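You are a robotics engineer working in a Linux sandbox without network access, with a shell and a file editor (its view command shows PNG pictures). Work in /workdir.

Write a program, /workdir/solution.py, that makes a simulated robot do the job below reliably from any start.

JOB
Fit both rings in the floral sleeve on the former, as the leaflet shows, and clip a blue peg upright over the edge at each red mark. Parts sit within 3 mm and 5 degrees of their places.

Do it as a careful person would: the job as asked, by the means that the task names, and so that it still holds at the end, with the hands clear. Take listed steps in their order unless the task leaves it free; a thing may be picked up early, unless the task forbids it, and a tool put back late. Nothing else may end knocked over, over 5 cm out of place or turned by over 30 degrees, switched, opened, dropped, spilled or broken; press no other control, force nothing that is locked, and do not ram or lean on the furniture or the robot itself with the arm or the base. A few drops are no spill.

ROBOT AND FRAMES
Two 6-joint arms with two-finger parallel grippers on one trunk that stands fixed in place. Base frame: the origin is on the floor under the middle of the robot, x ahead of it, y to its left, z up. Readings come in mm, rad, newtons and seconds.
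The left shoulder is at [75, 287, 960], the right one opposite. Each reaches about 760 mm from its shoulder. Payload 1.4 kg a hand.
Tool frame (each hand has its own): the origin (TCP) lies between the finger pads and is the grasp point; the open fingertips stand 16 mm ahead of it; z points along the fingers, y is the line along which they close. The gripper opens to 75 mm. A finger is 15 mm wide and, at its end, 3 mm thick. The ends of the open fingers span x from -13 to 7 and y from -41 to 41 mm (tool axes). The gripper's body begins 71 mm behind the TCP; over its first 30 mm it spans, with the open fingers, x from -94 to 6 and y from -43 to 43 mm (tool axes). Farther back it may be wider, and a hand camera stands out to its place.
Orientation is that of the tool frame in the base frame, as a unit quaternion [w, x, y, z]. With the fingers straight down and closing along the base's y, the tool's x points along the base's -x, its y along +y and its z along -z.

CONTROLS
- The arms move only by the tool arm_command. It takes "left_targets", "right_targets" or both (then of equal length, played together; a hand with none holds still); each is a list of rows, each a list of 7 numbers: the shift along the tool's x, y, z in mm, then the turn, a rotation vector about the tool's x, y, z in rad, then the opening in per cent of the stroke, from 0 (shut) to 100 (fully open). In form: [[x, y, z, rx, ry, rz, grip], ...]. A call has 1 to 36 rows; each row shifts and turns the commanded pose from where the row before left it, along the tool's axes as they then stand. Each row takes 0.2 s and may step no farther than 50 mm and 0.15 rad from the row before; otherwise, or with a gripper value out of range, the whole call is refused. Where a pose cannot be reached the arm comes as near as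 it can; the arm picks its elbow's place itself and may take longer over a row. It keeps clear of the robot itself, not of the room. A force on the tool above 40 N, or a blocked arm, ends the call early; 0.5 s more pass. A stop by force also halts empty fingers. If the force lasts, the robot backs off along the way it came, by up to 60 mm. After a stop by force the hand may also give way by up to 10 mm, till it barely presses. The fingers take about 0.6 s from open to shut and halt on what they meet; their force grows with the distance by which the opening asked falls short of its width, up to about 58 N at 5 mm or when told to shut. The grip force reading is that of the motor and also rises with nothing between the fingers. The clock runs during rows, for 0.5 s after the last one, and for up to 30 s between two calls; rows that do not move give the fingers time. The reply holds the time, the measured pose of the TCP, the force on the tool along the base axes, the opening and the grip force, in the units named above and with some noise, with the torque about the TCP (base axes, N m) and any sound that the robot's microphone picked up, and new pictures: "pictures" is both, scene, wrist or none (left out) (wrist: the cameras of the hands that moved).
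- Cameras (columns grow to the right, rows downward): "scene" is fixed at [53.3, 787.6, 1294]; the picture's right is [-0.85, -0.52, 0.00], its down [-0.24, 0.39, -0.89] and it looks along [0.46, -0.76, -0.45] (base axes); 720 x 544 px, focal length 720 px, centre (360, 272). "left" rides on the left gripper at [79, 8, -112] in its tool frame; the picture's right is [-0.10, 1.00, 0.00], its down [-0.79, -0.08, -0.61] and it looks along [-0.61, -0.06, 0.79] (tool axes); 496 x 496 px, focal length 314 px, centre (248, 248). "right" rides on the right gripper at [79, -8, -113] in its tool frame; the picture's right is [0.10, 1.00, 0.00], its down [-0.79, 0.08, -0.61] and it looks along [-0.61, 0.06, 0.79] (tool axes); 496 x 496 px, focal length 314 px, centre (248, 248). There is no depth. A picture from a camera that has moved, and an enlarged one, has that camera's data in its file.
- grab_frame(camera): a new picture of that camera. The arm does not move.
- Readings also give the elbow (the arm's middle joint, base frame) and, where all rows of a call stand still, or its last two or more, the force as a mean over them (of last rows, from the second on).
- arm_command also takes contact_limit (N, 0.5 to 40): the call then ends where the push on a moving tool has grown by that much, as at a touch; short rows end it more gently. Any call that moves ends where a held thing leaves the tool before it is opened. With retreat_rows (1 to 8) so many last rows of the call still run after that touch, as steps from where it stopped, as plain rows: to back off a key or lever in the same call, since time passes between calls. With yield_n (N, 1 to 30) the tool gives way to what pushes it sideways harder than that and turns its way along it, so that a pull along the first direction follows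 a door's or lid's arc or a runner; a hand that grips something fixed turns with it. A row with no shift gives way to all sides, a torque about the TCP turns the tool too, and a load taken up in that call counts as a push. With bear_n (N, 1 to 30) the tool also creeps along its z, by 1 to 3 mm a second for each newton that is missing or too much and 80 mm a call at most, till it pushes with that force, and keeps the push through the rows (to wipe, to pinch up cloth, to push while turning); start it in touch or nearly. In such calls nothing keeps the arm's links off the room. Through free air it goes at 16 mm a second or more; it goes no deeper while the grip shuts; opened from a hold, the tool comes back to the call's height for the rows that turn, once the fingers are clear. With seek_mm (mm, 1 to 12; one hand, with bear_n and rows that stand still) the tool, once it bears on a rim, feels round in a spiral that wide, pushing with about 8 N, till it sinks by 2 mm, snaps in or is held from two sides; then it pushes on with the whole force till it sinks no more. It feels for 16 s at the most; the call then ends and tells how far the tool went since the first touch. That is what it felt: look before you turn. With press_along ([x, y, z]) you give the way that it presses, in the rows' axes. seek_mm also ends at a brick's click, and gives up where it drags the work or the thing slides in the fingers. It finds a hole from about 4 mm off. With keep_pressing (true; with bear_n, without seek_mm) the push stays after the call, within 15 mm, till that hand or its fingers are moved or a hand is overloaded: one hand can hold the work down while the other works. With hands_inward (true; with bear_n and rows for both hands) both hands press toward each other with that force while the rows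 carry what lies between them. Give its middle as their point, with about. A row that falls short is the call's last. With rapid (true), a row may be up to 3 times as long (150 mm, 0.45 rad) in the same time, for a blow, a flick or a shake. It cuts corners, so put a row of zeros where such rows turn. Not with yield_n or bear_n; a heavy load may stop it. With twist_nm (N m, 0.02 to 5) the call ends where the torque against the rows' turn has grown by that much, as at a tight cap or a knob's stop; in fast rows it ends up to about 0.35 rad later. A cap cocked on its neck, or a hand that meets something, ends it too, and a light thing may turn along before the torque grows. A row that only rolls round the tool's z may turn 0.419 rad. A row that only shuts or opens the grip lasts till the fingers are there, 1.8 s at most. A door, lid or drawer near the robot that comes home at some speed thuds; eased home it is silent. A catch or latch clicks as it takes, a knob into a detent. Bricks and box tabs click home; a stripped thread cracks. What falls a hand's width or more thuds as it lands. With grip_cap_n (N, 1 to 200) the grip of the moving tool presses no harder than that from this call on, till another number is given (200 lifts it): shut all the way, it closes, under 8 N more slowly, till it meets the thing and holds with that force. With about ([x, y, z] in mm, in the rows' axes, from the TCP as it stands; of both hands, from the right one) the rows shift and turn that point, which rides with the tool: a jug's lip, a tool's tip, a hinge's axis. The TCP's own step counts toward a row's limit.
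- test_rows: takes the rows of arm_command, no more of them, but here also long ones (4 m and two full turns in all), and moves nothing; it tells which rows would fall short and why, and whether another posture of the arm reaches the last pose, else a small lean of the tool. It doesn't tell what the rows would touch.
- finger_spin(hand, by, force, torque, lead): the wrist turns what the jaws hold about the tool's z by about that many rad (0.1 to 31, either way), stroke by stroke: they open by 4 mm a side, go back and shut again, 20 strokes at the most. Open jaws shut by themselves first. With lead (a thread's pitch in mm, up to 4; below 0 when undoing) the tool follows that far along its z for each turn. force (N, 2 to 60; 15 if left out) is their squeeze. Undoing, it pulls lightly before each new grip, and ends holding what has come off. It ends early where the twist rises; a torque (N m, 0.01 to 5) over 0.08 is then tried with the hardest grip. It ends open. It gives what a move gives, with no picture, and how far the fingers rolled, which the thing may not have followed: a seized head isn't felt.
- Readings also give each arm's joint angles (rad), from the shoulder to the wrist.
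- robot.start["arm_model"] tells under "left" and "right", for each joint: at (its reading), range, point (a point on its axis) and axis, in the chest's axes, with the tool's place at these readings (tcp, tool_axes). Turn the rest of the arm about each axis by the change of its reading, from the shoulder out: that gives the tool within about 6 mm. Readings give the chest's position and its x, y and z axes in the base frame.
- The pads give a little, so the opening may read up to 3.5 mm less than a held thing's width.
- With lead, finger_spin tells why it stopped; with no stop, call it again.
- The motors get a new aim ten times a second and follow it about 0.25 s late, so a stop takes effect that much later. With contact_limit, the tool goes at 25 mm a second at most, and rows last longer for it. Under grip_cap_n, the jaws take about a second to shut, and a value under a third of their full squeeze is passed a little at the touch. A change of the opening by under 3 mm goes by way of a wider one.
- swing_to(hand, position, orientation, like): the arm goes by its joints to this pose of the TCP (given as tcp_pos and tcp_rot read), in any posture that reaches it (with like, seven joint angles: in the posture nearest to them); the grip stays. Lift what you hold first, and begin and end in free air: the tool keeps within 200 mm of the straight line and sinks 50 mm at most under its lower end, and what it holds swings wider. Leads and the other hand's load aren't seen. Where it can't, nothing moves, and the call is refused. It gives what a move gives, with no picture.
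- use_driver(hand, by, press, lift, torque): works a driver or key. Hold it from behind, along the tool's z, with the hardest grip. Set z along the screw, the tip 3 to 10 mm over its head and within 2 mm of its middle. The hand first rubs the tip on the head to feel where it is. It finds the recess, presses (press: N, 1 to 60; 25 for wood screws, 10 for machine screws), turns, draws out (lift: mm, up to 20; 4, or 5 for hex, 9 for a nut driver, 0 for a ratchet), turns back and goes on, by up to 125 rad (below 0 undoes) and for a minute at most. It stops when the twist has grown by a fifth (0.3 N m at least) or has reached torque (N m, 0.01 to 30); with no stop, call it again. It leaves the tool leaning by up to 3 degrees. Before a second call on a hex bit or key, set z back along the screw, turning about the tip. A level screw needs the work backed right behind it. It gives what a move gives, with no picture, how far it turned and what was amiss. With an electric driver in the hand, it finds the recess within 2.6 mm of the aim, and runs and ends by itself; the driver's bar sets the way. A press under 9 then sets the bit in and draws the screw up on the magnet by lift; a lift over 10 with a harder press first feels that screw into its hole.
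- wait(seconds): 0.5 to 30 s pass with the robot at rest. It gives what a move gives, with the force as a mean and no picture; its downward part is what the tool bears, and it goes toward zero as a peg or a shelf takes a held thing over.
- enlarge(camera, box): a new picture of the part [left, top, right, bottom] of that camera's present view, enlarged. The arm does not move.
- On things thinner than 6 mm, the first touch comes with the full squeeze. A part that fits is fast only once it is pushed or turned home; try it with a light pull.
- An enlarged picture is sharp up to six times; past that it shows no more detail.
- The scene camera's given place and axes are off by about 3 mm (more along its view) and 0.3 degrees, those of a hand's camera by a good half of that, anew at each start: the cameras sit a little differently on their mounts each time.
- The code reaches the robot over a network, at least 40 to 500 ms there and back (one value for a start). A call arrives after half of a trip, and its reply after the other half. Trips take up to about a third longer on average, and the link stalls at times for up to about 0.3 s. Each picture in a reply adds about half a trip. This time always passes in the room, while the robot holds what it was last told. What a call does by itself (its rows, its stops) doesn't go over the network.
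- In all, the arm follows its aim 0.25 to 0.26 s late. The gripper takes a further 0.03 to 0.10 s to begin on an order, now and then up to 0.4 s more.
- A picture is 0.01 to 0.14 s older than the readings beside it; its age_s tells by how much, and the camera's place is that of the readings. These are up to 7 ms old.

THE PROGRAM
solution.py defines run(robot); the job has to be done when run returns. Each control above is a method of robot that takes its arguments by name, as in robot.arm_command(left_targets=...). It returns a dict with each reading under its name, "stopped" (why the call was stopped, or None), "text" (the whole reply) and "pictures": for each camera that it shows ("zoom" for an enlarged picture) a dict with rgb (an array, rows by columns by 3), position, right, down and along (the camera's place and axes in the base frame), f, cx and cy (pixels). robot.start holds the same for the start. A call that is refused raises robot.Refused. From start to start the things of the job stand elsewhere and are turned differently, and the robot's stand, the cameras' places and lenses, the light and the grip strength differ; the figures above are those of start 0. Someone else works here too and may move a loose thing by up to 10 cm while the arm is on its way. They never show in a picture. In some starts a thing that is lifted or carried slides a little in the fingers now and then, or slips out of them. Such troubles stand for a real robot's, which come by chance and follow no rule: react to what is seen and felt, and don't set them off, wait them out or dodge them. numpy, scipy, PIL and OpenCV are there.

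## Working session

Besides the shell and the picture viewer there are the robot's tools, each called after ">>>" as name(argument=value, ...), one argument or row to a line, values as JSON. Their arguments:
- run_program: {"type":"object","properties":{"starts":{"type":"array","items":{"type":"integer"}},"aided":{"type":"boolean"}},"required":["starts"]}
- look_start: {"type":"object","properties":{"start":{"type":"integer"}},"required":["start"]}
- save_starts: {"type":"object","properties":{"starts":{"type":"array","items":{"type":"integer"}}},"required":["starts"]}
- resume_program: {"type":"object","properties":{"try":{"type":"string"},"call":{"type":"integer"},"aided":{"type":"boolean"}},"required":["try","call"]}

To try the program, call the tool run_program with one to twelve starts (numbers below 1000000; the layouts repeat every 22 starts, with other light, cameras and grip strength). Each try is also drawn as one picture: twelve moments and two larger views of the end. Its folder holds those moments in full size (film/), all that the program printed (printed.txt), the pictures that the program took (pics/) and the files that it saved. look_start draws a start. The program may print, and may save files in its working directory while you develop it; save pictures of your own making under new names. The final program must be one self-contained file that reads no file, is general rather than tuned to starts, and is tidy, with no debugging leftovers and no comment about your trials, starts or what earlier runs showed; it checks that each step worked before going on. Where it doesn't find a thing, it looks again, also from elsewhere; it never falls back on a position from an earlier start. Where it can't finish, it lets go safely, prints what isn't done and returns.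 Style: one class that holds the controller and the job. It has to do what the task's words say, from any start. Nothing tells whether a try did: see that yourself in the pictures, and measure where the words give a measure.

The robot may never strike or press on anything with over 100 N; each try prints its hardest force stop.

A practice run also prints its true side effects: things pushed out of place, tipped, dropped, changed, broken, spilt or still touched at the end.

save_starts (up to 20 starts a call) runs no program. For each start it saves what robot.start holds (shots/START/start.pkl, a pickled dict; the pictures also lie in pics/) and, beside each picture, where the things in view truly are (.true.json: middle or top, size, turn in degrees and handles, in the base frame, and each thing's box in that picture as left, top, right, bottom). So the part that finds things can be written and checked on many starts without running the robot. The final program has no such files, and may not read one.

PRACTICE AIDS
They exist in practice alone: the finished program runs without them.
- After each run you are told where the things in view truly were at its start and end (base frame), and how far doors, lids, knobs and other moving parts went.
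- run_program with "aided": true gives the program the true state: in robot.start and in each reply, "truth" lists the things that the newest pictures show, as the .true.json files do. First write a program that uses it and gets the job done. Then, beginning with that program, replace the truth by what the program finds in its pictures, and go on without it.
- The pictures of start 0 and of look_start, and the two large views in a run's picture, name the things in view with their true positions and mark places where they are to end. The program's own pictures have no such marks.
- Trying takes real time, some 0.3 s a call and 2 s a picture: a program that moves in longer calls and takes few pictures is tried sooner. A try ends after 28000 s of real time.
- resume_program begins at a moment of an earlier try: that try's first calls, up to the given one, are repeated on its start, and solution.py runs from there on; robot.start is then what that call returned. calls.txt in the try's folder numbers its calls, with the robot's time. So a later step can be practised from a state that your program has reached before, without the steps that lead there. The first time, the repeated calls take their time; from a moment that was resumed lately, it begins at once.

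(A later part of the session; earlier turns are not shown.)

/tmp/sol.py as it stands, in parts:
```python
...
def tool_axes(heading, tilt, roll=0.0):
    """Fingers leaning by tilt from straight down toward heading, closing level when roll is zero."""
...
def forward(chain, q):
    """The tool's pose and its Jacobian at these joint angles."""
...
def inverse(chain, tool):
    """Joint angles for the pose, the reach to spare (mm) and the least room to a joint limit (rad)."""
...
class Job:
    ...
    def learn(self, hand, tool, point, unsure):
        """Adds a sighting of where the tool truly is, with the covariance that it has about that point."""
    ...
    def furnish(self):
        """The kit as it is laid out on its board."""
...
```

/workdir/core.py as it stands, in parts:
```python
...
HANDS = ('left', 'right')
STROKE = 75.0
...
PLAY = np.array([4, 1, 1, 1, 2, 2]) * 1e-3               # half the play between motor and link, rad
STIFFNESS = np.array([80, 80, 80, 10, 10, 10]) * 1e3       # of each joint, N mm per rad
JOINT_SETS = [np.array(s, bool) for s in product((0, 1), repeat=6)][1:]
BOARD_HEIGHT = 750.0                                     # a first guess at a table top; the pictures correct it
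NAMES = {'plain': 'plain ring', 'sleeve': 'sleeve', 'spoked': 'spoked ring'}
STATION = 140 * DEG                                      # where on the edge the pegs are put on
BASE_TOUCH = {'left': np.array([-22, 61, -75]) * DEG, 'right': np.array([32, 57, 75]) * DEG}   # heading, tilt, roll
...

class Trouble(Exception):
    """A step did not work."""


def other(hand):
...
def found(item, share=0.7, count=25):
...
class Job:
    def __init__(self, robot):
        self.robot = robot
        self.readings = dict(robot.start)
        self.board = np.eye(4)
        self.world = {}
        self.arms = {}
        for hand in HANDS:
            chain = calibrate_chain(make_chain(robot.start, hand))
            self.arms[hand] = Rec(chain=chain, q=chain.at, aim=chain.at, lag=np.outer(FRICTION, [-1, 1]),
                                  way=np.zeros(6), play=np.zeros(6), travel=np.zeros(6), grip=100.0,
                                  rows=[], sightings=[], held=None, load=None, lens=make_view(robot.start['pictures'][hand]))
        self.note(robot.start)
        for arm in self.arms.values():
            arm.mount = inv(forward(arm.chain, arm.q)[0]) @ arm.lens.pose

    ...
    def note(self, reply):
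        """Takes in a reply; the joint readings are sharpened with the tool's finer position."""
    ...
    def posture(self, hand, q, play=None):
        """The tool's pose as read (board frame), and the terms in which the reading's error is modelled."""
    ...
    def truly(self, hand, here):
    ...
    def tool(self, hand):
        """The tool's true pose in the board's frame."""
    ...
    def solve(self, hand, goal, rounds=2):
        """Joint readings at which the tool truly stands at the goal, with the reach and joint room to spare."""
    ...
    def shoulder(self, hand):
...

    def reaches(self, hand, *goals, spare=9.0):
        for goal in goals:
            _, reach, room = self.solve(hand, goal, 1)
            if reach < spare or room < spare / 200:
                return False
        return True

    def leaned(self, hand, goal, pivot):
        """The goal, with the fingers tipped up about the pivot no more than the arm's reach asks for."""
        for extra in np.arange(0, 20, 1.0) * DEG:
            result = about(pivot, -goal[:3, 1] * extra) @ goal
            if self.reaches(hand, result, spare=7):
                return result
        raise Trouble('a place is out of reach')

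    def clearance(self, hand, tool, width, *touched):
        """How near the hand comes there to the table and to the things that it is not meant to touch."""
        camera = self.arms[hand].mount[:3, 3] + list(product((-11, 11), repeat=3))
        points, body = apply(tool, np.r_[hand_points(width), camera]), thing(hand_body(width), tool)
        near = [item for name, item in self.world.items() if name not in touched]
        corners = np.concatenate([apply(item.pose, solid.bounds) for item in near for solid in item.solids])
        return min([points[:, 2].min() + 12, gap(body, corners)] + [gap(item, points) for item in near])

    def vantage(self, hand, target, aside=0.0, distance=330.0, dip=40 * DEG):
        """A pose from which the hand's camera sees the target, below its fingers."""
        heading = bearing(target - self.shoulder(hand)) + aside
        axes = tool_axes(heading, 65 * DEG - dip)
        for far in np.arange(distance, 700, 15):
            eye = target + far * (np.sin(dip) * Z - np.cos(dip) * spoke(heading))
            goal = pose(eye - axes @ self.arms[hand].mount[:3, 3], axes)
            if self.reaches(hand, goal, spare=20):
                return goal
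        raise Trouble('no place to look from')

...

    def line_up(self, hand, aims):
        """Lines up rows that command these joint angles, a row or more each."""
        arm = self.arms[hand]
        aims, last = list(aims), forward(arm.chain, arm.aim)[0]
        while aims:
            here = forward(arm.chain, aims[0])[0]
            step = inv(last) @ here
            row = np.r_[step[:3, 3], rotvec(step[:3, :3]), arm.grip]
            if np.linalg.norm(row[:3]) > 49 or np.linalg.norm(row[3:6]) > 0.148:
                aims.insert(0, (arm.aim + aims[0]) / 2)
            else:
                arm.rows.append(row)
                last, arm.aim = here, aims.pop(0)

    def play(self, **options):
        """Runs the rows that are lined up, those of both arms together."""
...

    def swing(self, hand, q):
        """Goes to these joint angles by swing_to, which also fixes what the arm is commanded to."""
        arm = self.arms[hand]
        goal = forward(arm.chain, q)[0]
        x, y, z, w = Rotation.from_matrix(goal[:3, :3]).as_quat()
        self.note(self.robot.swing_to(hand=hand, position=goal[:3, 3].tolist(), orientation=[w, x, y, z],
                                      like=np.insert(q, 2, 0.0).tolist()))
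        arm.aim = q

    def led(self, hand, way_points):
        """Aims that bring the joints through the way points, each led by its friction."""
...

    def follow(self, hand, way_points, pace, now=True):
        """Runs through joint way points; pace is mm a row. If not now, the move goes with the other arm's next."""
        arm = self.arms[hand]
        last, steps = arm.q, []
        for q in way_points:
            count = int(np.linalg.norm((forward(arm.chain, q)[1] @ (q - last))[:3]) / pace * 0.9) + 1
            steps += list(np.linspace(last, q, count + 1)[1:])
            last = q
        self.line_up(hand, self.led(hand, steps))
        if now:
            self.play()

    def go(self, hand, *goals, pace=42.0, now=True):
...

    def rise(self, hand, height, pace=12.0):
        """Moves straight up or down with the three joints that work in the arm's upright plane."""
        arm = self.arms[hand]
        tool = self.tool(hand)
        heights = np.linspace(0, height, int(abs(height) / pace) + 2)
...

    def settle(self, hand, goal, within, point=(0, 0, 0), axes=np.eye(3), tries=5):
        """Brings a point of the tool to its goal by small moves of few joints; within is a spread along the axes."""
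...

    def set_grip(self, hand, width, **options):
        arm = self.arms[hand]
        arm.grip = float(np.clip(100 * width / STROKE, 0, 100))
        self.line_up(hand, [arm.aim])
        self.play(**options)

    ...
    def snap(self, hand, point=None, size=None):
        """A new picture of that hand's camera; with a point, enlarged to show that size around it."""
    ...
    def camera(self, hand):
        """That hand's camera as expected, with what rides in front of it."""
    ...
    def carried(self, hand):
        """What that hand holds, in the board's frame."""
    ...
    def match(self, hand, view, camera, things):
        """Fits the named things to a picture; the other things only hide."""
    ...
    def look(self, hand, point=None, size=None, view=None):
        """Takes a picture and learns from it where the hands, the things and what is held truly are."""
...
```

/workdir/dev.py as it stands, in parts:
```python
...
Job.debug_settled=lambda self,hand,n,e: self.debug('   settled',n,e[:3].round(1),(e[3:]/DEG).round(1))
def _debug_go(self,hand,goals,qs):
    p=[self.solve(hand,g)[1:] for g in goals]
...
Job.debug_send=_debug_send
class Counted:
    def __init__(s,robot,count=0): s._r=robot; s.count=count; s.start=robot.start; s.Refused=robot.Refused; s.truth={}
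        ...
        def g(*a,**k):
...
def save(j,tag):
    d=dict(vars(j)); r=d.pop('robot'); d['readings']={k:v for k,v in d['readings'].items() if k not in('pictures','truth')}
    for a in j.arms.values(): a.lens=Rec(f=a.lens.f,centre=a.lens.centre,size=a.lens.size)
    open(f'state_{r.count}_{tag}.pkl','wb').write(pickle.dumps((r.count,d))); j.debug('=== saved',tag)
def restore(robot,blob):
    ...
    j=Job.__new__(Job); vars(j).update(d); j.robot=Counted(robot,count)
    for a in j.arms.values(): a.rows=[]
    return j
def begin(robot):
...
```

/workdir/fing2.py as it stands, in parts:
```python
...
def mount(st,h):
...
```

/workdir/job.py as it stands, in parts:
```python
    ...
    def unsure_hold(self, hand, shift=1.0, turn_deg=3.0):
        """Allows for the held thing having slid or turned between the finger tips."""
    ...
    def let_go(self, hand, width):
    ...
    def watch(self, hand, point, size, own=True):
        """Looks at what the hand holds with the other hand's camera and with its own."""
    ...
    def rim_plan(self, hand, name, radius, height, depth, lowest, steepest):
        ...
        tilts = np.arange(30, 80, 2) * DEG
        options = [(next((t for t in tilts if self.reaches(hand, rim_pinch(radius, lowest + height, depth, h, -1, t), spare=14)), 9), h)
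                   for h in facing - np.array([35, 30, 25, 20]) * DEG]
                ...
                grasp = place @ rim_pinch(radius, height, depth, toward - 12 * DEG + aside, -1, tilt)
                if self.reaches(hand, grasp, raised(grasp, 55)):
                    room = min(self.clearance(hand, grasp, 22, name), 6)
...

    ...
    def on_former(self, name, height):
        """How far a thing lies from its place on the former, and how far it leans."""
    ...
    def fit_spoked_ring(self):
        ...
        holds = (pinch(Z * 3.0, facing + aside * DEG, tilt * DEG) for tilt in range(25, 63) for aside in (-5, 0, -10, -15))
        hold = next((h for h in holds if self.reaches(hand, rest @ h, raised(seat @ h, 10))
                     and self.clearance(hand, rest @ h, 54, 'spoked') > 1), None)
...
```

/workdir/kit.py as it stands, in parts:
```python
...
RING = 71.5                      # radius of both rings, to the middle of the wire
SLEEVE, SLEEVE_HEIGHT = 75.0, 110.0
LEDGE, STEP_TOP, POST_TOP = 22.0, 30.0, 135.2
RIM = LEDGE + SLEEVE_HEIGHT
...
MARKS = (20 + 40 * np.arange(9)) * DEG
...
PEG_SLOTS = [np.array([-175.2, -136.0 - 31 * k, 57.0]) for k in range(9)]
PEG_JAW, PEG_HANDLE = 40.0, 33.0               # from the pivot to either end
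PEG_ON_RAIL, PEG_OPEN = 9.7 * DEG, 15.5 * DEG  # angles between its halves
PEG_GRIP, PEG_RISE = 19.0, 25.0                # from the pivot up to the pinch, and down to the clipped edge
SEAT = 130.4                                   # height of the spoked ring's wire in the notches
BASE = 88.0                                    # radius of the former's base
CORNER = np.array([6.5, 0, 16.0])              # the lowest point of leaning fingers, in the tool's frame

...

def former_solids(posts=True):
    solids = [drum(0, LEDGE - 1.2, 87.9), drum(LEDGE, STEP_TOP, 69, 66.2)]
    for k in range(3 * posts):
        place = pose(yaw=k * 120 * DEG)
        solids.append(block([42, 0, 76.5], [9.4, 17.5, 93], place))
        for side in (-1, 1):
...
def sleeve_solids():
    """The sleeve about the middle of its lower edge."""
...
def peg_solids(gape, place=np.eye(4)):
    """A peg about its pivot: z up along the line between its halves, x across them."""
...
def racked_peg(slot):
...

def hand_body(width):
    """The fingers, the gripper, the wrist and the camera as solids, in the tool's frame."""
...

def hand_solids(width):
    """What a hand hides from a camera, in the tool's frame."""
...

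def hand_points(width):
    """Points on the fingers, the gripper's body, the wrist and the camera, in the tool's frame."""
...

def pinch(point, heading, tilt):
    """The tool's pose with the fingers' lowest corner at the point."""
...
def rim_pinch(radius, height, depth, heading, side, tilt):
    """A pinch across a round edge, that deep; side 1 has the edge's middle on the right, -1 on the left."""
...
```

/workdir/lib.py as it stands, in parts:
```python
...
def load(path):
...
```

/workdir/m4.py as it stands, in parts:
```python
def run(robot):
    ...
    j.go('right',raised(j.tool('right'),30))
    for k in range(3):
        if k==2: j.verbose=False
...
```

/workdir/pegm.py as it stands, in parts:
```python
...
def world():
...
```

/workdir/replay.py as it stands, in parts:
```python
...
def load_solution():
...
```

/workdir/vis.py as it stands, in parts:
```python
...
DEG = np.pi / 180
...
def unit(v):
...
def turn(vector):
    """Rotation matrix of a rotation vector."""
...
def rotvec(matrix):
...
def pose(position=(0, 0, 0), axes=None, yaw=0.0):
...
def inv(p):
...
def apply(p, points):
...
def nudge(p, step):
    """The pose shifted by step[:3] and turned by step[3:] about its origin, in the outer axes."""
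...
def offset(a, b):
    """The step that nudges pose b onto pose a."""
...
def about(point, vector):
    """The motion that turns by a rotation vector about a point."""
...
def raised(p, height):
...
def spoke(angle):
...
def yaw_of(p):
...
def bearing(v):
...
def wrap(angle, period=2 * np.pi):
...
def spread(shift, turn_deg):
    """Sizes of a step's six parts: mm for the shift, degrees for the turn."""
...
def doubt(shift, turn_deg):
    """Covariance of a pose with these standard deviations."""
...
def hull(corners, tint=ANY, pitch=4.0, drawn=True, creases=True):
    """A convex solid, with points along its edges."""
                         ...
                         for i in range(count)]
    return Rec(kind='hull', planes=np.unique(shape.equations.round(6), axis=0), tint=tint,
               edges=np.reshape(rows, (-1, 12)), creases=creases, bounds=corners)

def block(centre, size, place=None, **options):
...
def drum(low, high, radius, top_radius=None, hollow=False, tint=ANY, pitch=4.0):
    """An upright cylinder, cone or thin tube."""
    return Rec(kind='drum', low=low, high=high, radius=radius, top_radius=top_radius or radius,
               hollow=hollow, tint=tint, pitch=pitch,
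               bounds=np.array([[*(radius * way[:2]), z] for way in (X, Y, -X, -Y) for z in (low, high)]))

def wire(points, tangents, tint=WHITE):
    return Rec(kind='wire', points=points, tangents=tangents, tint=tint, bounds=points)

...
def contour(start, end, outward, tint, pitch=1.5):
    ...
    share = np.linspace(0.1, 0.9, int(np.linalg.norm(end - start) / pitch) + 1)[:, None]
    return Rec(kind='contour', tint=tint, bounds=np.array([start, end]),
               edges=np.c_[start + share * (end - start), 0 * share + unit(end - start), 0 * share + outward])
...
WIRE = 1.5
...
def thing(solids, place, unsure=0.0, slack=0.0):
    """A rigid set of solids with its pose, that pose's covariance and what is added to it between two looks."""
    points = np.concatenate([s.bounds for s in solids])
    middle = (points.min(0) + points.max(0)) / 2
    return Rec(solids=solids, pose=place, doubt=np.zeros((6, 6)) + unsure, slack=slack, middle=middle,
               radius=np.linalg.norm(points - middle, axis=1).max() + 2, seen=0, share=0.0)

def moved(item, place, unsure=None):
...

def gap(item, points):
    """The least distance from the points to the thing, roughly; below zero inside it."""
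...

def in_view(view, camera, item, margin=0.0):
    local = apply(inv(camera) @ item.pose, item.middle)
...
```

```bash
cd /workdir && python3 - <<'EOF'
s=open('vis.py').read()
s=s.replace('''    return Rec(kind='hull', planes=np.unique(shape.equations.round(6), axis=0), tint=tint,
               edges=np.reshape(rows, (-1, 12)), creases=creases, bounds=corners)''','''    edges = np.reshape(rows, (-1, 12))
    return Rec(kind='hull', planes=np.unique(shape.equations.round(6), axis=0), tint=tint, edges=edges,
               creases=creases, cloud=np.r_[corners, edges[:, :3]])''')
s=s.replace('''    return Rec(kind='drum', low=low, high=high, radius=radius, top_radius=top_radius or radius,
               hollow=hollow, tint=tint, pitch=pitch,
               bounds=np.array([[*(radius * way[:2]), z] for way in (X, Y, -X, -Y) for z in (low, high)]))''','''    circle = radius * spoke(np.linspace(0, 2 * np.pi, int(radius), endpoint=False))
    return Rec(kind='drum', low=low, high=high, radius=radius, top_radius=top_radius or radius, hollow=hollow,
               tint=tint, pitch=pitch, cloud=np.concatenate([circle + Z * z for z in (low, (low + high) / 2, high)]))''')
s=s.replace('bounds=points','cloud=points').replace('bounds=np.array([start, end])','cloud=np.array([start, end])')
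s=s.replace('''    points = np.concatenate([s.bounds for s in solids])
    middle = (points.min(0) + points.max(0)) / 2
    return Rec(solids=solids, pose=place, doubt=np.zeros((6, 6)) + unsure, slack=slack, middle=middle,
               radius=np.linalg.norm(points - middle, axis=1).max() + 2, seen=0, share=0.0)''','''    cloud = np.concatenate([s.cloud for s in solids])
    middle = (cloud.min(0) + cloud.max(0)) / 2
    return Rec(solids=solids, pose=place, doubt=np.zeros((6, 6)) + unsure, slack=slack, cloud=cloud, middle=middle,
               radius=np.linalg.norm(cloud - middle, axis=1).max() + 2, seen=0, share=0.0)''')
a=s.index('def gap('); b=s.index('def in_view')
s=s[:a]+'''def gap(a, b, enough=30.0):
    """The least distance between two things, roughly and up to enough; below zero where they overlap."""
    gaps = [enough]
    if np.linalg.norm(apply(a.pose, a.middle) - apply(b.pose, b.middle)) > a.radius + b.radius + enough:
        return enough
    for item, points in ((a, apply(inv(a.pose) @ b.pose, b.cloud)), (b, apply(inv(b.pose) @ a.pose, a.cloud))):
        points = points[((points > item.cloud.min(0) - enough) & (points < item.cloud.max(0) + enough)).all(1)]
        for s in item.solids if len(points) else []:
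            if s.kind == 'hull':
                gaps.append((s.planes[:, :3] @ points.T + s.planes[:, 3:]).max(0).min())
            elif s.kind == 'drum':
                out = np.hypot(points[:, 0], points[:, 1]) - s.radius
                gaps.append(np.max([np.abs(out) if s.hollow else out, s.low - points[:, 2], points[:, 2] - s.high], 0).min())
    return min(gaps)


'''+s[b:]
open('vis.py','w').write(s)

s=open('kit.py').read()
s=s.replace("9.7 * DEG, 15.5 * DEG","9.7 * DEG, 14.7 * DEG")
s=s.replace('''BASE = 88.0                                    # radius of the former's base
''','')
s=s.replace('''PEG_GRIP, PEG_RISE = 19.0, 25.0                # from the pivot up to the pinch, and down to the clipped edge
''','''PEG_RISE = 25.0                                # from the clipped edge up to the pivot
RAIL_END = -400.0                              # the last place for a peg along the rail
POST_WIDTH = 17.5
''')
s=s.replace('''def former_solids(posts=True):''','def former_solids():').replace('for k in range(3 * posts):','for k in range(3):').replace('[9.4, 17.5, 93]','[9.4, POST_WIDTH, 93]')
a=s.index('def hand_body'); b=s.index('def hand_solids')
s=s[:a]+'''def hand_body(width, mount):
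    """The fingers, the gripper, the wrist and the camera on its stalk as solids, in the tool's frame."""
    stalk = np.array([[-44, 0, -123], apply(mount, -12.5 * Z)])[:, None] + list(product((0,), (-6, 6), (-6, 6)))
    solids = [block((-44, 0, -86), (100, 86, 30), pitch=10), block((-44, 0, -170), (76, 76, 140), pitch=15),
              block(-12.5 * Z, (25, 25, 25), mount, pitch=8), hull(stalk.reshape(-1, 3), pitch=15)]
    tip = list(product((6.5, -10), (0, 4), (16,)))
    neck = list(product((6.5, -31), (0, 8), (-10,)))
    root = list(product((12, -66), (0, 22), (-58,))) + list(product((6,), (0, 22), (-71,)))
    for side in (-1, 1):
        for part in (tip + neck, neck + root):
            solids.append(hull((np.array(part) + Y * width / 2) * [1, side, 1], pitch=10))
    return solids


'''+s[b:]
a=s.index('def hand_points'); b=s.index('def pinch(')
s=s[:a]+s[b:]
s+='''

def peg_pinch(heading, tilt):
    """A pinch on a peg's handles, so high that the fingers pass over the next peg on the rail."""
    return pinch(Z * np.clip(34.5 - 26.5 / np.tan(tilt), 19, 23), heading, tilt)


def post_pinch(angle, tilt):
    """A pinch on the sides of the post at that bearing, with the fingers clear of the spoked ring."""
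    radius = 31 + 13 * np.cos(tilt)
    return pinch(radius * spoke(angle) + Z * (RIM - min(14, (68 - radius) / np.tan(tilt) - 5.5)), angle + np.pi, tilt)
'''
open('kit.py','w').write(s)

s=open('core.py').read()
s=s.replace('''STIFFNESS = np.array([80, 80, 80, 10, 10, 10]) * 1e3       # of each joint, N mm per rad
''','')
a=s.index('STATION ='); b=s.index('class Trouble')
s=s[:a]+'\n\n'+s[b:]
s=s.replace("rows=[], sightings=[], held=None,","rows=[], sightings=[], bodies={}, held=None,")
a=s.index('    def reaches('); b=s.index('    def leaned')
s=s[:a]+'''    def reach(self, hand, *goals):
        """The reach that the arm has to spare at the hardest of the goals; a near joint limit counts too."""
        return min(min(spare, 200 * room) for _, spare, room in (self.solve(hand, goal, 1) for goal in goals))

    def best_tilt(self, hand, goals, low, high):
        """The tilt (from low to high degrees) that suits the goals which a function of it gives, with its cost."""
        options = []
        for tilt in np.arange(low, high + 0.1, 2.0):
            spare = self.reach(hand, *goals(tilt * DEG))
            cost = tilt + 2 * max(tilt - 62, 0) + 2 * max(26 - spare, 0) + 1000 * (spare < 6)
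            options.append(Rec(tilt=tilt * DEG, cost=cost))
            if spare > 26:
                break
        return min(options, key=lambda option: option.cost)

    def lifted(self, hand, goal, height):
        """The goal raised by that height, and drawn toward the shoulder no more than the arm's reach asks for."""
        back = unit((self.shoulder(hand) - goal[:3, 3]) * [1, 1, 0])
        options = (pose(Z * height + back * pull) @ goal for pull in np.arange(0, height + 1, 5.0))
        return next((option for option in options if self.reach(hand, option) > 8), raised(goal, height))

'''+s[b:]
s=s.replace("if self.reaches(hand, result, spare=7):","if self.reach(hand, result) > 7:")
s=s.replace("if self.reaches(hand, goal, spare=20):","if self.reach(hand, goal) > 20:")
a=s.index('    def clearance('); b=s.index('    def vantage')
s=s[:a]+'''    def clearance(self, hand, tool, width, *touched):
        """How near the hand and its load come there to the table and to what they are not meant to touch."""
        arm, width = self.arms[hand], round(width)
        if width not in arm.bodies:
            arm.bodies[width] = thing(hand_body(width, arm.mount), np.eye(4))
        riding = [moved(item, tool @ item.pose) for item in (arm.bodies[width], arm.load) if item]
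        return min([apply(a.pose, a.cloud)[:, 2].min() + 12 for a in riding]
                   + [gap(a, b) for a in riding for name, b in self.world.items() if name not in touched])

'''+s[b:]
a=s.index('    def go('); b=s.index('    def rise(')
s=s[:a]+'''    def straight(self, hand, last, *goals):
        """Joint way points along straight lines from a pose through the goals."""
        way_points = []
        for goal in goals:
            step = offset(goal, last)
            count = int(max(np.linalg.norm(step[:3]) / 42, np.linalg.norm(step[3:]) / 0.125)) + 1
            way_points += [self.solve(hand, nudge(last, step * (k + 1) / count))[0] for k in range(count)]
            last = goal
        return way_points

    def go(self, hand, *goals, pace=42.0):
        """Moves along straight lines through the goals."""
        self.follow(hand, self.straight(hand, self.tool(hand), *goals), pace)

    def travel(self, hand, goal):
        """Goes up, across and down to the goal, so high that the hand and its load clear everything."""
        start, width = self.tool(hand), self.arms[hand].grip * STROKE / 100
        for height in np.arange(min(start[2, 3], goal[2, 3]), 460, 20):
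            up, down = (self.lifted(hand, end, max(height - end[2, 3], 0)) for end in (start, goal))
            step = offset(down, up)
            count = int(np.linalg.norm(step[:3]) / 30 + np.linalg.norm(step[3:]) / 0.3) + 2
            across = np.linspace(self.solve(hand, up)[0], self.solve(hand, down)[0], count)
            if all(self.clearance(hand, self.truly(hand, self.posture(hand, q)), width) > 15 for q in across):
                way_points = self.straight(hand, start, up) + list(across[1:]) + self.straight(hand, down, goal)
                return self.follow(hand, way_points, 45.0)
        raise Trouble('there is no free way')

'''+s[b:]
s=s.replace('''    def follow(self, hand, way_points, pace, now=True):
        """Runs through joint way points; pace is mm a row. If not now, the move goes with the other arm's next."""
        arm = self.arms[hand]
        last, steps = arm.q, []
''','''    def follow(self, hand, way_points, pace):
        """Runs through joint way points; pace is mm a row."""
        arm = self.arms[hand]
        self.debug_go(hand, way_points)
        last, steps = arm.q, []
''')
s=s.replace('''        self.line_up(hand, self.led(hand, steps))
        if now:
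            self.play()
''','''        self.play(hand, self.led(hand, steps))
''')
a=s.index('    def line_up('); b=s.index('    def swing(')
s=s[:a]+'''    def play(self, hand, aims):
        """Commands these joint angles in turn, with a row or more for each."""
        arm = self.arms[hand]
        aims, last, rows = list(aims), forward(arm.chain, arm.aim)[0], []
        while aims:
            here = forward(arm.chain, aims[0])[0]
            step = inv(last) @ here
            row = np.r_[step[:3, 3], rotvec(step[:3, :3]), arm.grip]
            if np.linalg.norm(row[:3]) > 49 or np.linalg.norm(row[3:6]) > 0.148:
                aims.insert(0, (arm.aim + aims[0]) / 2)
            else:
                rows.append(row.tolist())
                last, arm.aim = here, aims.pop(0)
        for first in range(0, len(rows), 36):
            reply = self.note(self.robot.arm_command(**{hand + '_targets': rows[first:first + 36]}))
            self.debug_send(hand, len(rows))
            if reply['stopped']:
                self.debug('STOP', reply['text'])
                self.swing(hand, arm.q)
                raise Trouble(f'the {hand} arm was stopped: {reply["stopped"]}')

'''+s[b:]
s=s.replace("rows=[], sightings","sightings")
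s=s.replace('''    def set_grip(self, hand, width, **options):
        arm = self.arms[hand]
        arm.grip = float(np.clip(100 * width / STROKE, 0, 100))
        self.line_up(hand, [arm.aim])
        self.play(**options)''','''    def set_grip(self, hand, width):
        arm = self.arms[hand]
        arm.grip = 100 * width / STROKE
        self.play(hand, [arm.aim])''')
s=s.replace("tries=5):","tries=3):")
open('core.py','w').write(s)

s=open('job.py').read()
s=s.replace("self.reaches(hand, rim_pinch(radius, lowest + height, depth, h, -1, t), spare=14)","self.reach(hand, rim_pinch(radius, lowest + height, depth, h, -1, t)) > 22")
s=s.replace("if self.reaches(hand, grasp, raised(grasp, 55)):","if self.reach(hand, grasp, raised(grasp, 55)) > 9:")
s=s.replace("self.reaches(hand, rest @ h, raised(seat @ h, 10))","self.reach(hand, rest @ h, raised(seat @ h, 10)) > 9")
open('job.py','w').write(s)
EOF
cat > pegs.py <<'EOF'

    # ------------------------------------------------------------ turning the former

    def stand_by(self, hand):
        """Puts a hand where it is out of the other's way and its camera sees the top of the former."""
        goal = self.vantage(hand, Z * 110, (-25 if hand == 'left' else 25) * DEG, 470, 38 * DEG)
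        if np.linalg.norm(goal[:3, 3] - self.tool(hand)[:3, 3]) > 40:
            self.travel(hand, goal)

    def post_tilt(self, hand, *angles):
        return self.best_tilt(hand, lambda tilt: [raised(post_pinch(a, tilt), 10) for a in angles], 42, 70)

    def turn_former(self, hand, post, goal):
        """Turns the former by one of its posts, till that post stands at the goal's bearing."""
        self.stand_by(other(hand))
        for _ in range(3):
            begin = yaw_of(self.world['former'].pose) + post * 120 * DEG
            angle = wrap(goal - begin)
            if abs(angle) < 5 * DEG:
                return
            tilt = self.post_tilt(hand, begin, goal).tilt
            self.debug('turn', hand, post, begin / DEG, goal / DEG, tilt / DEG)

            def grasp(turned=0.0):
                return self.world['former'].pose @ post_pinch(post * 120 * DEG + turned, tilt)

            self.arms[hand].grip = 100 * 28 / STROKE
            self.travel(hand, self.lifted(hand, grasp(), 26))
            self.look(hand)
            axes = turn(Z * begin)
            self.settle(hand, raised(grasp(), 20), spread([2.5, 2, 4], 1.2), CORNER, axes)
            self.rise(hand, grasp()[2, 3] - self.tool(hand)[2, 3] + 1, pace=6)
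            self.settle(hand, raised(grasp(), 0.5), spread([2.5, 2, 1.5], 1.2), CORNER, axes, tries=2)
            self.set_grip(hand, 0)
            self.debug('grip', self.width(hand))
            gripped = abs(self.width(hand) - POST_WIDTH) < 2.5
            if gripped:
                arc = np.linspace(0, angle + 2.5 * DEG * np.sign(angle), int(abs(angle) / (4 * DEG)) + 2)
                self.go(hand, *[raised(grasp(turned), -3) for turned in arc[1:]])
            self.set_grip(hand, 28)
            self.rise(hand, 30)
            self.find_turn(other(hand), angle * gripped)
        raise Trouble('the former does not turn')

    def find_turn(self, hand, expected):
        """Measures how far the former has turned, and checks that all on it has come along."""
        before = {name: self.world[name] for name in ('former', 'sleeve', 'spoked')}

        def suppose(angle, unsure):
            motion = about(before['former'].pose[:3, 3], Z * angle)
            for name, item in before.items():
                self.world[name] = moved(item, motion @ item.pose, doubt([1.2, 1.2, 0.3], [0.2, 0.2, unsure * (name != 'sleeve')]))

        view, best = self.snap(hand, Z * 100, 260), None
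        for angle in np.linspace(expected, 0, int(abs(expected) / (12 * DEG)) + 2):
            suppose(angle, 3.5)
            trial = self.match(hand, view, self.camera(hand), {name: self.world[name] for name in ('board', *before)})
            self.debug_look(hand, view, trial)
            if best is None or trial.score > best.score:
                best = trial
            if found(trial.things['former'], 0.8) and found(trial.things['spoked'], 0.8):
                break
        suppose(wrap(yaw_of(best.things['former'].pose) - yaw_of(before['former'].pose)), 1.5)
        self.look(hand, view=view)
        self.debug('turned', 'former', self.world['former'].pose[:3, 3], yaw_of(self.world['former'].pose) / DEG, yaw_of(self.world['spoked'].pose) / DEG)
        self.on_former('spoked', SEAT)
        self.on_former('sleeve', LEDGE)

    # ------------------------------------------------------------ the pegs

    def peg_place(self, mark):
        """The pose of a peg whose jaws close evenly on the ring and the sleeve at that mark."""
        ring, sleeve = self.world['spoked'].pose, self.world['sleeve'].pose
        angle = yaw_of(ring) + MARKS[mark]
        rim = apply(sleeve, SLEEVE * spoke(angle - yaw_of(sleeve)) + Z * SLEEVE_HEIGHT)
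        wall = min((rim - ring[:3, 3]) @ spoke(angle), SLEEVE)
        pivot = ring[:3, 3] * [1, 1, 0] + ((wall + RING - WIRE) / 2 + 2.1) * spoke(angle) + Z * (RIM + PEG_RISE)
        return pose(pivot, turn(Z * angle) @ turn(Y * PEG_ON_RAIL / 2))

    def peg_tilt(self, hand, angle):
        """The tilt with which that hand best clips a peg on at that bearing."""
        place = pose(SLEEVE * spoke(angle) + Z * (RIM + PEG_RISE + 22), turn(Z * angle) @ turn(Y * PEG_ON_RAIL / 2))
        rack = [racked_peg(2) @ pose(yaw=10 * DEG)] if hand == 'left' else []
        return self.best_tilt(hand, lambda tilt: [p @ peg_pinch(-np.pi / 2, tilt) for p in [place] + rack], 36, 72)

    def grab_peg(self, hand, peg, hold):
        """Comes down on a standing peg and pinches its handles, which opens its jaws."""
        arm = self.arms[hand]
        arm.grip = 100 * 32 / STROKE
        grasp = self.world[peg].pose @ hold
        hover = next((z for z in (22, 34, 46) if self.clearance(hand, raised(grasp, z), 32, peg) > 10), 58)
        self.travel(hand, self.lifted(hand, grasp, hover))
        self.look(hand)
        if not found(self.world[peg], 0.45, 15):
            raise Trouble('a peg is not in its place')
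        rest = self.world[peg].pose
        self.go(hand, raised(rest @ hold, 14), rest @ hold, pace=12)
        self.settle(hand, rest @ hold, spread([2, 1.5, 1.3], 1.5), CORNER, rest[:3, :3])
        self.set_grip(hand, 0)
        self.debug('grip', self.width(hand), self.readings[hand + '_finger_force'])
        if not 3 < self.width(hand) < 10:
            self.set_grip(hand, 32)
            self.rise(hand, 25)
            raise Trouble('the fingers missed a peg')
        held = inv(self.tool(hand)) @ self.world.pop(peg).pose
        held = about(CORNER, np.cross(held[:3, 0], Y * np.sign(held[1, 0]))) @ held
        held[1, 3] = 0
        arm.held, arm.load = peg, thing(peg_solids(PEG_OPEN), held, slack=doubt(0.2, 0.2))
        self.unsure_hold(hand, 1.2, 2.0)

    def release_peg(self, hand):
        peg = self.arms[hand].held
        self.let_go(hand, 28)
        self.world[peg] = thing(peg_solids(PEG_ON_RAIL), self.world[peg].pose, doubt(1.2, 2.5), doubt(0.2, 0.3))
        self.rise(hand, 24)

    def rail_hold(self, hand, peg, place, tilt):
        """A pinch at that tilt on the peg, were it standing at that place on the rail, or None."""
        for askew, spare, room in ((5, 20, 8), (10, 12, 1)):
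            hold = peg_pinch((askew - 90) * DEG, tilt)
            if self.reach(hand, place @ hold) > spare and self.clearance(hand, place @ hold, 32, peg) > room:
                return hold

    def slide_peg(self, hand, peg, tilt):
        """Slides a peg along the rail to where the fingers can take it at that tilt."""
        start = self.world[peg].pose
        places = (pose([PEG_SLOTS[0][0], y, PEG_SLOTS[0][2]], racked_peg(0)[:3, :3])
                  for y in np.arange(RAIL_END, start[1, 3], 15.0)[::-1])
        places = [place for place in places if self.rail_hold(hand, peg, place, tilt) is not None][:3]
        if not places:
            raise Trouble('a peg cannot be taken from the rail')
        holds = [peg_pinch(heading * DEG, lean * DEG) for heading in (-85, 85) for lean in (40, 30, 20, 10)]
        hold = max(holds, key=lambda h: min(30, self.reach(hand, raised(start @ h, 22), places[-1] @ h)))
        self.debug('slide', peg, start[1, 3], places[-1][1, 3], bearing(hold[:3, 2]) / DEG, np.arccos(-hold[2, 2]) / DEG)
        self.grab_peg(hand, peg, hold)
        goal = pose(places[-1][:3, 3] - self.carried(hand).pose[:3, 3]) @ self.tool(hand)
        self.go(hand, goal, pace=20)
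        self.settle(hand, goal, spread([2, 4, 2], 2), CORNER, tries=2)
        self.release_peg(hand)

    def fetch_peg(self, hand, tilt):
        """Takes a peg off the rail: the left hand from the left end of the row, the right from the right end."""
        peg = (max if hand == 'left' else min)(self.racked, key=lambda name: self.world[name].pose[1, 3])
        if self.rail_hold(hand, peg, self.world[peg].pose, tilt) is None:
            self.slide_peg(hand, peg, tilt)
        hold = self.rail_hold(hand, peg, self.world[peg].pose, tilt)
        if hold is None:
            raise Trouble('a peg cannot be taken from the rail')
        self.debug('fetch', hand, peg, tilt / DEG, bearing(hold[:3, 2]) / DEG)
        self.grab_peg(hand, peg, hold)
        self.racked.remove(peg)
        self.rise(hand, 26)

    def peg_error(self, mark, place):
        """How a peg's pose differs from its place: outward, along the edge and up, then its turns about these."""
        return offset(inv(self.peg_place(mark)) @ place, np.eye(4))

    def watch_peg(self, hand, mark, own=True):
        self.watch(hand, self.peg_place(mark)[:3, 3] * [0.5, 0.5, 0.9], 200, own)

    def lower_peg(self, hand, mark):
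        """Lines the held peg's open jaws up over the edge at a mark, and lowers them astride it."""
        arm = self.arms[hand]

        def stage(height):
            return raised(self.peg_place(mark), height) @ inv(arm.load.pose)

        self.travel(hand, self.lifted(hand, stage(0), 34))
        self.unsure_hold(hand, 1.2, 2.0)
        self.watch_peg(hand, mark)
        self.go(hand, stage(21), pace=8)
        within = spread([0.9, 1.3, 3], [1.5, 1.5, 2.5])
        for _ in range(4):
            self.settle(hand, stage(21), 0.8 * within, apply(arm.load.pose, -Z * 30), self.peg_place(mark)[:3, :3])
            self.watch_peg(hand, mark)
            error = self.peg_error(mark, raised(self.carried(hand).pose, -21))
            self.debug('peg error', error[:3], error[3:] / DEG)
            error[:3] += np.cross(error[3:], -Z * 30)
            if (np.abs(error) < 1.3 * within).all():
                break
        self.rise(hand, stage(0)[2, 3] - self.tool(hand)[2, 3], pace=5)

    def seat_peg(self, hand, mark):
        """Brings the held peg, astride the edge, to its place and lets it bite."""
        arm = self.arms[hand]
        for _ in range(2):
            self.watch_peg(hand, mark, own=False)
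            error = self.peg_error(mark, self.carried(hand).pose)
            self.debug('peg seat', error[:3], error[3:] / DEG)
            within = spread([1.6, 1.1, 1.0], [2, 2, 3])
            if (np.abs(error) < within).all():
                break
            place = self.peg_place(mark)
            self.settle(hand, place @ inv(arm.load.pose), 0.8 * within, arm.load.pose[:3, 3], place[:3, :3], tries=2)
        self.release_peg(hand)

    def clip_peg(self, hand, mark):
        """Clips a peg from the rail over the edge at a mark, and sets it right where it is not."""
        tilt = self.peg_tilt(hand, yaw_of(self.peg_place(mark))).tilt
        self.stand_by(other(hand))
        self.fetch_peg(hand, tilt)
        peg = self.arms[hand].held
        self.lower_peg(hand, mark)
        for attempt in range(3):
            self.seat_peg(hand, mark)
            self.look(hand)
            self.look(other(hand), self.peg_place(mark)[:3, 3] * [0.5, 0.5, 0.9], 200)
            error = self.peg_error(mark, self.world[peg].pose)
            self.debug('peg placed', mark, error[:3], error[3:] / DEG, self.world[peg].share)
            self.on_former('spoked', SEAT)
            self.on_former('sleeve', LEDGE)
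            if (np.abs(error) < spread([2.5, 1.8, 1.8], [3, 3.5, 5])).all() or attempt == 2:
                break
            self.grab_peg(hand, peg, peg_pinch(-np.pi / 2, tilt))
        ring = self.world['spoked']
        self.clipped[mark] = inv(ring.pose) @ self.world.pop(peg).pose
        self.world['spoked'] = thing(ring.solids + peg_solids(PEG_ON_RAIL, self.clipped[mark]), ring.pose, ring.doubt, ring.slack)

    def plan_pegs(self):
        """The bearings at which the right and the left hand stop turning each post, and the hand for the peg before it."""
        def post(hand, angle):
            return self.post_tilt(hand, angle).cost

        def peg(hand, angle):
            return self.peg_tilt(hand, angle).cost

        def strain(*costs):
            return max(costs) + 0.1 * sum(costs)

        last = min(np.array([120, 125, 130, 115]) * DEG, key=lambda a: strain(
            post('left', a), post('right', a + 120 * DEG), peg('right', a + 20 * DEG), min(peg(h, a - 20 * DEG) for h in HANDS)))
        half = min(np.arange(160, 201, 10) * DEG, key=lambda a: strain(post('left', a), post('right', a), peg('right', a - 60 * DEG)))
        return half, last, min(HANDS, key=lambda hand: peg(hand, last - 20 * DEG))

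    def peg_steps(self):
        """The steps that bring each mark within reach and clip a peg on it; the former ends as it stood."""
        half, last, hand = self.plan_pegs()
        self.debug('plan', half / DEG, last / DEG, hand)
        first = round(wrap(240 * DEG - yaw_of(self.world['former'].pose)) / (120 * DEG))
        for post in range(first, first + 3):
            yield self.turn_former, 'right', post, half
            yield self.clip_peg, 'right', (3 * post - 2) % 9
            yield self.turn_former, 'left', post, last
            yield self.clip_peg, hand, (3 * post - 1) % 9
            yield self.clip_peg, 'right', 3 * post % 9
EOF
sed -i "s/        self.world = {}\n//" core.py && python3 - <<'EOF'
s=open('/workdir/core.py').read()
s=s.replace("        self.world = {}\n","        self.world = {}\n        self.racked, self.clipped = set(range(9)), {}\n")
open('/workdir/core.py','w').write(s)
EOF
```

```text
(no output)
```

```bash
cd /workdir && python3 - <<'EOF'
s=open('dev.py').read()
a=s.index('def _debug_go'); b=s.index('class Counted')
s=s[:a]+'''def skeleton(j,hand,q):
    ch=j.arms[hand].chain; m=np.eye(4); pts=[]
    for p,ax,an in zip(ch.points,ch.axes,q-ch.at):
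        pts.append(apply(m,p)); m=m@about(p,ax*an)
    T=j.truly(hand,j.posture(hand,q)); pts=apply(inv(j.board),pts)
    wrist=apply(T,ch.wrist)
    sp=[(p,45) for p in np.linspace(pts[2],pts[3],8)]+[(p,50) for p in np.linspace(pts[3],wrist,3)]+[(p,45) for p in np.linspace(wrist,apply(T,[-44,0,-110]),4)]
    sp+=[(apply(T,c),r) for c,r in (((-44,0,-86),62),((-22,0,-40),45),((0,0,0),24),((86,0,-122),22))]
    return np.array([np.r_[p,r] for p,r in sp])
def arm_gap(j,hand,q):
    a,b=skeleton(j,hand,q),skeleton(j,other(hand),j.arms[other(hand)].q)
    return (np.linalg.norm(a[:,None,:3]-b[:,:3],axis=2)-a[:,3:]-b[:,3]).min()
Job.checks=False
def _debug_go(self,hand,qs):
    if not self.checks or len(qs)<2: return
    ch=self.arms[hand].chain
    p=np.array([inverse(ch,forward(ch,q)[0])[1:] for q in qs]).min(0)
    who=' '.join(f.name for f in traceback.extract_stack()[-5:-2])
    if p[0]<3 or p[1]<0.02: self.debug('UNREACH',hand,p.round(2),who)
    if self.world and self.arms[hand].sightings:
        c=[self.clearance(hand,self.truly(hand,self.posture(hand,q)),max(self.width(hand),self.arms[hand].grip*0.75)) for q in qs]
        if min(c)<10: self.debug('NEAR',hand,np.round(c).astype(int).tolist(),who)
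        g=min(arm_gap(self,hand,q) for q in qs)
        if g<45: self.debug('ARMS',hand,round(g),who)
Job.debug_go=_debug_go
_sends=open('sends.txt','w',buffering=1)
def _debug_send(self,hand,n):
    a=self.arms[hand]; print(self.robot.count,int(hand=='right'),n,self.readings['time_s'],*a.aim.round(5),*a.q.round(5),*self.readings[hand+'_contact_force'],*self.readings[hand+'_ft_torque'],file=_sends)
Job.debug_send=_debug_send
'''+s[b:]
s=s.replace("    for a in j.arms.values(): a.rows=[]\n","")
s=s.replace("a.lens=Rec(f=a.lens.f,centre=a.lens.centre,size=a.lens.size)","a.lens=Rec(f=a.lens.f,centre=a.lens.centre,size=a.lens.size); a.bodies={}")
open('dev.py','w').write(s)
s=open('pegs.py').read()
s=s.replace('''                self.world[name] = moved(item, motion @ item.pose, doubt([1.2, 1.2, 0.3], [0.2, 0.2, unsure * (name != 'sleeve')]))
''','''                self.world[name] = moved(item, motion @ item.pose, doubt([1.2, 1.2, 0], [0, 0, unsure * (name != 'sleeve')]))
''')
open('pegs.py','w').write(s)
EOF
cat > dry.py <<'EOF'
from replay import *
S=load_solution(); from sol import *
import pickle
LAY=[(634,40),(684,40),(634,-10),(634,-60),(684,-60),(534,-110),(584,-110),(684,-110)]
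class Dry(Job):
    checks=True
    def __init__(s,lay,err=(0,0,0)):
        st=pickle.load(open('/workdir/shots/4/start.pkl','rb'))
        Job.__init__(s,Rec(start=st,count=0)); s.board=pose([lay[0]+err[0],lay[1]+err[1],752+err[2]]); s.t=0; s.looks=0; s.next_width=6
        s.furnish(); s.world['sleeve']=thing(sleeve_solids(),pose([0,190,0]))
        for h in HANDS:
            s.learn(h,s.tool(h),np.zeros(3),doubt(1,1))
    def debug(s,*a): print(f'[{s.t:.0f}]',*[round(float(x),1) if isinstance(x,(float,np.floating)) else x for x in a])
    def debug_settled(s,*a): pass
    def led(s,hand,w): return np.array(w)
    def play(s,hand,aims):
        a=s.arms[hand]; n=0
        for q in aims:
            e=offset(forward(a.chain,q)[0],forward(a.chain,a.q)[0]); n+=max(1,np.ceil(np.linalg.norm(e[3:])/0.148)); a.q=a.aim=q
        s.t+=0.2*n+0.9; s.robot.count+=1
        s.readings[hand+'_grip_width']=a.grip*.75 or s.grabbed(hand)
    def grabbed(s,hand):
        a=s.arms[hand]
        if a.held is not None: return s.width(hand)
        c=apply(s.tool(hand),CORNER)
        if np.hypot(*c[:2])<50: return 17.4
        d={n:gap(thing([block(c,(1,1,1))],np.eye(4)),i) for n,i in s.world.items() if isinstance(n,int)}
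        if d and min(d.values())<6: return 6.0
        return 38.6 if hand=='right' else (1.8 if c[2]<50 else 0.6)
    def swing(s,hand,q): s.arms[hand].q=s.arms[hand].aim=q
    def look(s,hand,*a,**k):
        s.looks+=1; s.t+=1.2
        for i in list(s.world.values())+[x.load for x in s.arms.values() if x.load]: i.seen,i.share=300,1.0
        return Rec(good=True)
    def find_turn(s,hand,e):
        for n in('former','sleeve','spoked'): s.world[n]=moved(s.world[n],pose(yaw=e)@s.world[n].pose)
    def on_former(s,*a): return 0,0,0
if __name__=='__main__':
  for lay in [LAY[int(k)] for k in sys.argv[1]]:
    print('=========',lay); j=Dry(lay); t0=time.process_time()
    j.world['sleeve'].pose=pose(Z*LEDGE); j.world['spoked'].pose=pose(Z*SEAT); del j.world['plain']
    j.swing('left',j.solve('left',j.vantage('left',Z*RIM,-8*DEG,400,36*DEG))[0]); j.swing('right',j.solve('right',pinch(Z*170,30*DEG,50*DEG))[0])
    try:
        for step,*args in j.peg_steps(): step(*args)
    except Trouble as e: print('TROUBLE',e)
    print('time',j.t,'looks',j.looks,'calls',j.robot.count,'cpu',time.process_time()-t0)
EOF
OMP_NUM_THREADS=1 python3 dry.py 3 | grep -v "peg error\|peg seat\|peg placed\|grip"
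```

```text
========= (634, -60)
[0] plan 170.0 130.0 right
TROUBLE no place to look from
time 0 looks 0 calls 0 cpu 0.913481386
```

```bash
cd /workdir && cat > t4.py <<'EOF'
from dry import *
for lay in LAY:
    j=Dry(lay); print(lay)
    for h,sg in(('left',-1),('right',1)):
        row=[]
        for dip in (30,38):
          for aside in (10,25):
            for far in (330,400,470):
                target=Z*110; heading=bearing(target-j.shoulder(h))+sg*aside*DEG
                axes=tool_axes(heading,65*DEG-dip*DEG); eye=target+far*(np.sin(dip*DEG)*Z-np.cos(dip*DEG)*spoke(heading))
                q,sp,room=j.solve(h,pose(eye-axes@j.arms[h].mount[:3,3],axes))
                row.append(f'{sp:4.0f}/{room:4.2f}')
            row.append('|')
        print(' ',h[0],*row)
print(j.arms['left'].chain.limits)
EOF
OMP_NUM_THREADS=1 python3 t4.py
```

```text
(634, 40)
  l   85/0.80  109/0.72  121/0.59 |   61/0.65   76/0.56   80/0.40 |   27/0.40   42/0.34   47/0.22 |    9/0.22   18/0.16   18/0.01 |
  r   53/0.72   80/0.68   97/0.58 |   29/0.54   47/0.49   56/0.37 |   -5/0.11   13/0.20   22/0.13 |  -23/0.07  -11/-0.06   -8/-0.20 |
(684, 40)
  l   47/0.70   75/0.67   92/0.58 |   23/0.51   42/0.48   51/0.37 |  -11/0.12    8/0.16   17/0.11 |  -29/0.08  -16/-0.05  -13/-0.19 |
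  r   16/0.55   46/0.60   67/0.55 |   -8/0.21   14/0.35   27/0.29 |  -43/0.15  -21/0.03   -8/-0.10 |  -60/0.11  -45/-0.01  -38/-0.14 |
(634, -10)
  l   67/0.76   92/0.70  107/0.59 |   42/0.59   60/0.53   66/0.39 |    9/0.28   26/0.28   33/0.18 |   -9/0.05    2/0.01    3/-0.10 |
  r   73/0.77   98/0.71  112/0.59 |   49/0.61   65/0.53   71/0.39 |   15/0.33   31/0.30   38/0.19 |   -3/0.04    8/0.08    8/-0.05 |
(634, -60)
  l   46/0.69   73/0.67   91/0.58 |   21/0.50   41/0.47   50/0.37 |  -13/0.12    6/0.15   16/0.11 |  -30/0.08  -18/-0.05  -14/-0.18 |
  r   91/0.81  113/0.72  124/0.58 |   66/0.66   80/0.56   84/0.40 |   32/0.42   47/0.35   51/0.22 |   15/0.26   23/0.19   22/0.03 |
(684, -60)
  l    9/0.49   39/0.58   62/0.54 |  -15/0.21    7/0.29   21/0.27 |  -50/0.16  -28/0.04  -14/-0.09 |  -67/0.12  -51/-0.00  -44/-0.13 |
  r   52/0.71   79/0.68   96/0.58 |   28/0.53   46/0.49   55/0.37 |   -7/0.11   12/0.20   21/0.13 |  -24/0.07  -12/-0.06   -9/-0.20 |
(534, -110)
  l   88/0.81  111/0.72  123/0.59 |   63/0.66   78/0.56   82/0.40 |   30/0.41   45/0.35   49/0.22 |   12/0.25   21/0.18   20/0.02 |
  r  175/0.87  183/0.69  176/0.45 |  150/0.76  151/0.55  137/0.30 |  118/0.61  120/0.43  110/0.23 |  101/0.51   98/0.33   83/0.11 |
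(584, -110)
  l   56/0.73   83/0.69   99/0.59 |   32/0.55   50/0.50   58/0.38 |   -2/0.11   16/0.23   24/0.15 |  -20/0.07   -8/-0.06   -5/-0.20 |
  r  141/0.87  156/0.73  158/0.53 |  117/0.74  124/0.58  118/0.37 |   84/0.56   91/0.43   88/0.25 |   66/0.46   68/0.31   59/0.11 |
(684, -110)
  l  -14/0.21   18/0.48   42/0.49 |  -38/0.21  -14/0.15    2/0.10 |  -73/0.18  -49/0.07  -33/-0.06 |  -90/0.14  -73/0.03  -63/-0.09 |
  r   66/0.75   91/0.70  106/0.59 |   41/0.59   59/0.52   65/0.39 |    7/0.26   24/0.27   32/0.17 |  -10/0.05    1/-0.03    2/-0.12 |
[[-2.58  3.02]
 [-1.54  2.06]
 [ 0.03  3.05]
 [-1.54  1.54]
 [ 0.03  3.11]
 [-2.06  2.06]]
```

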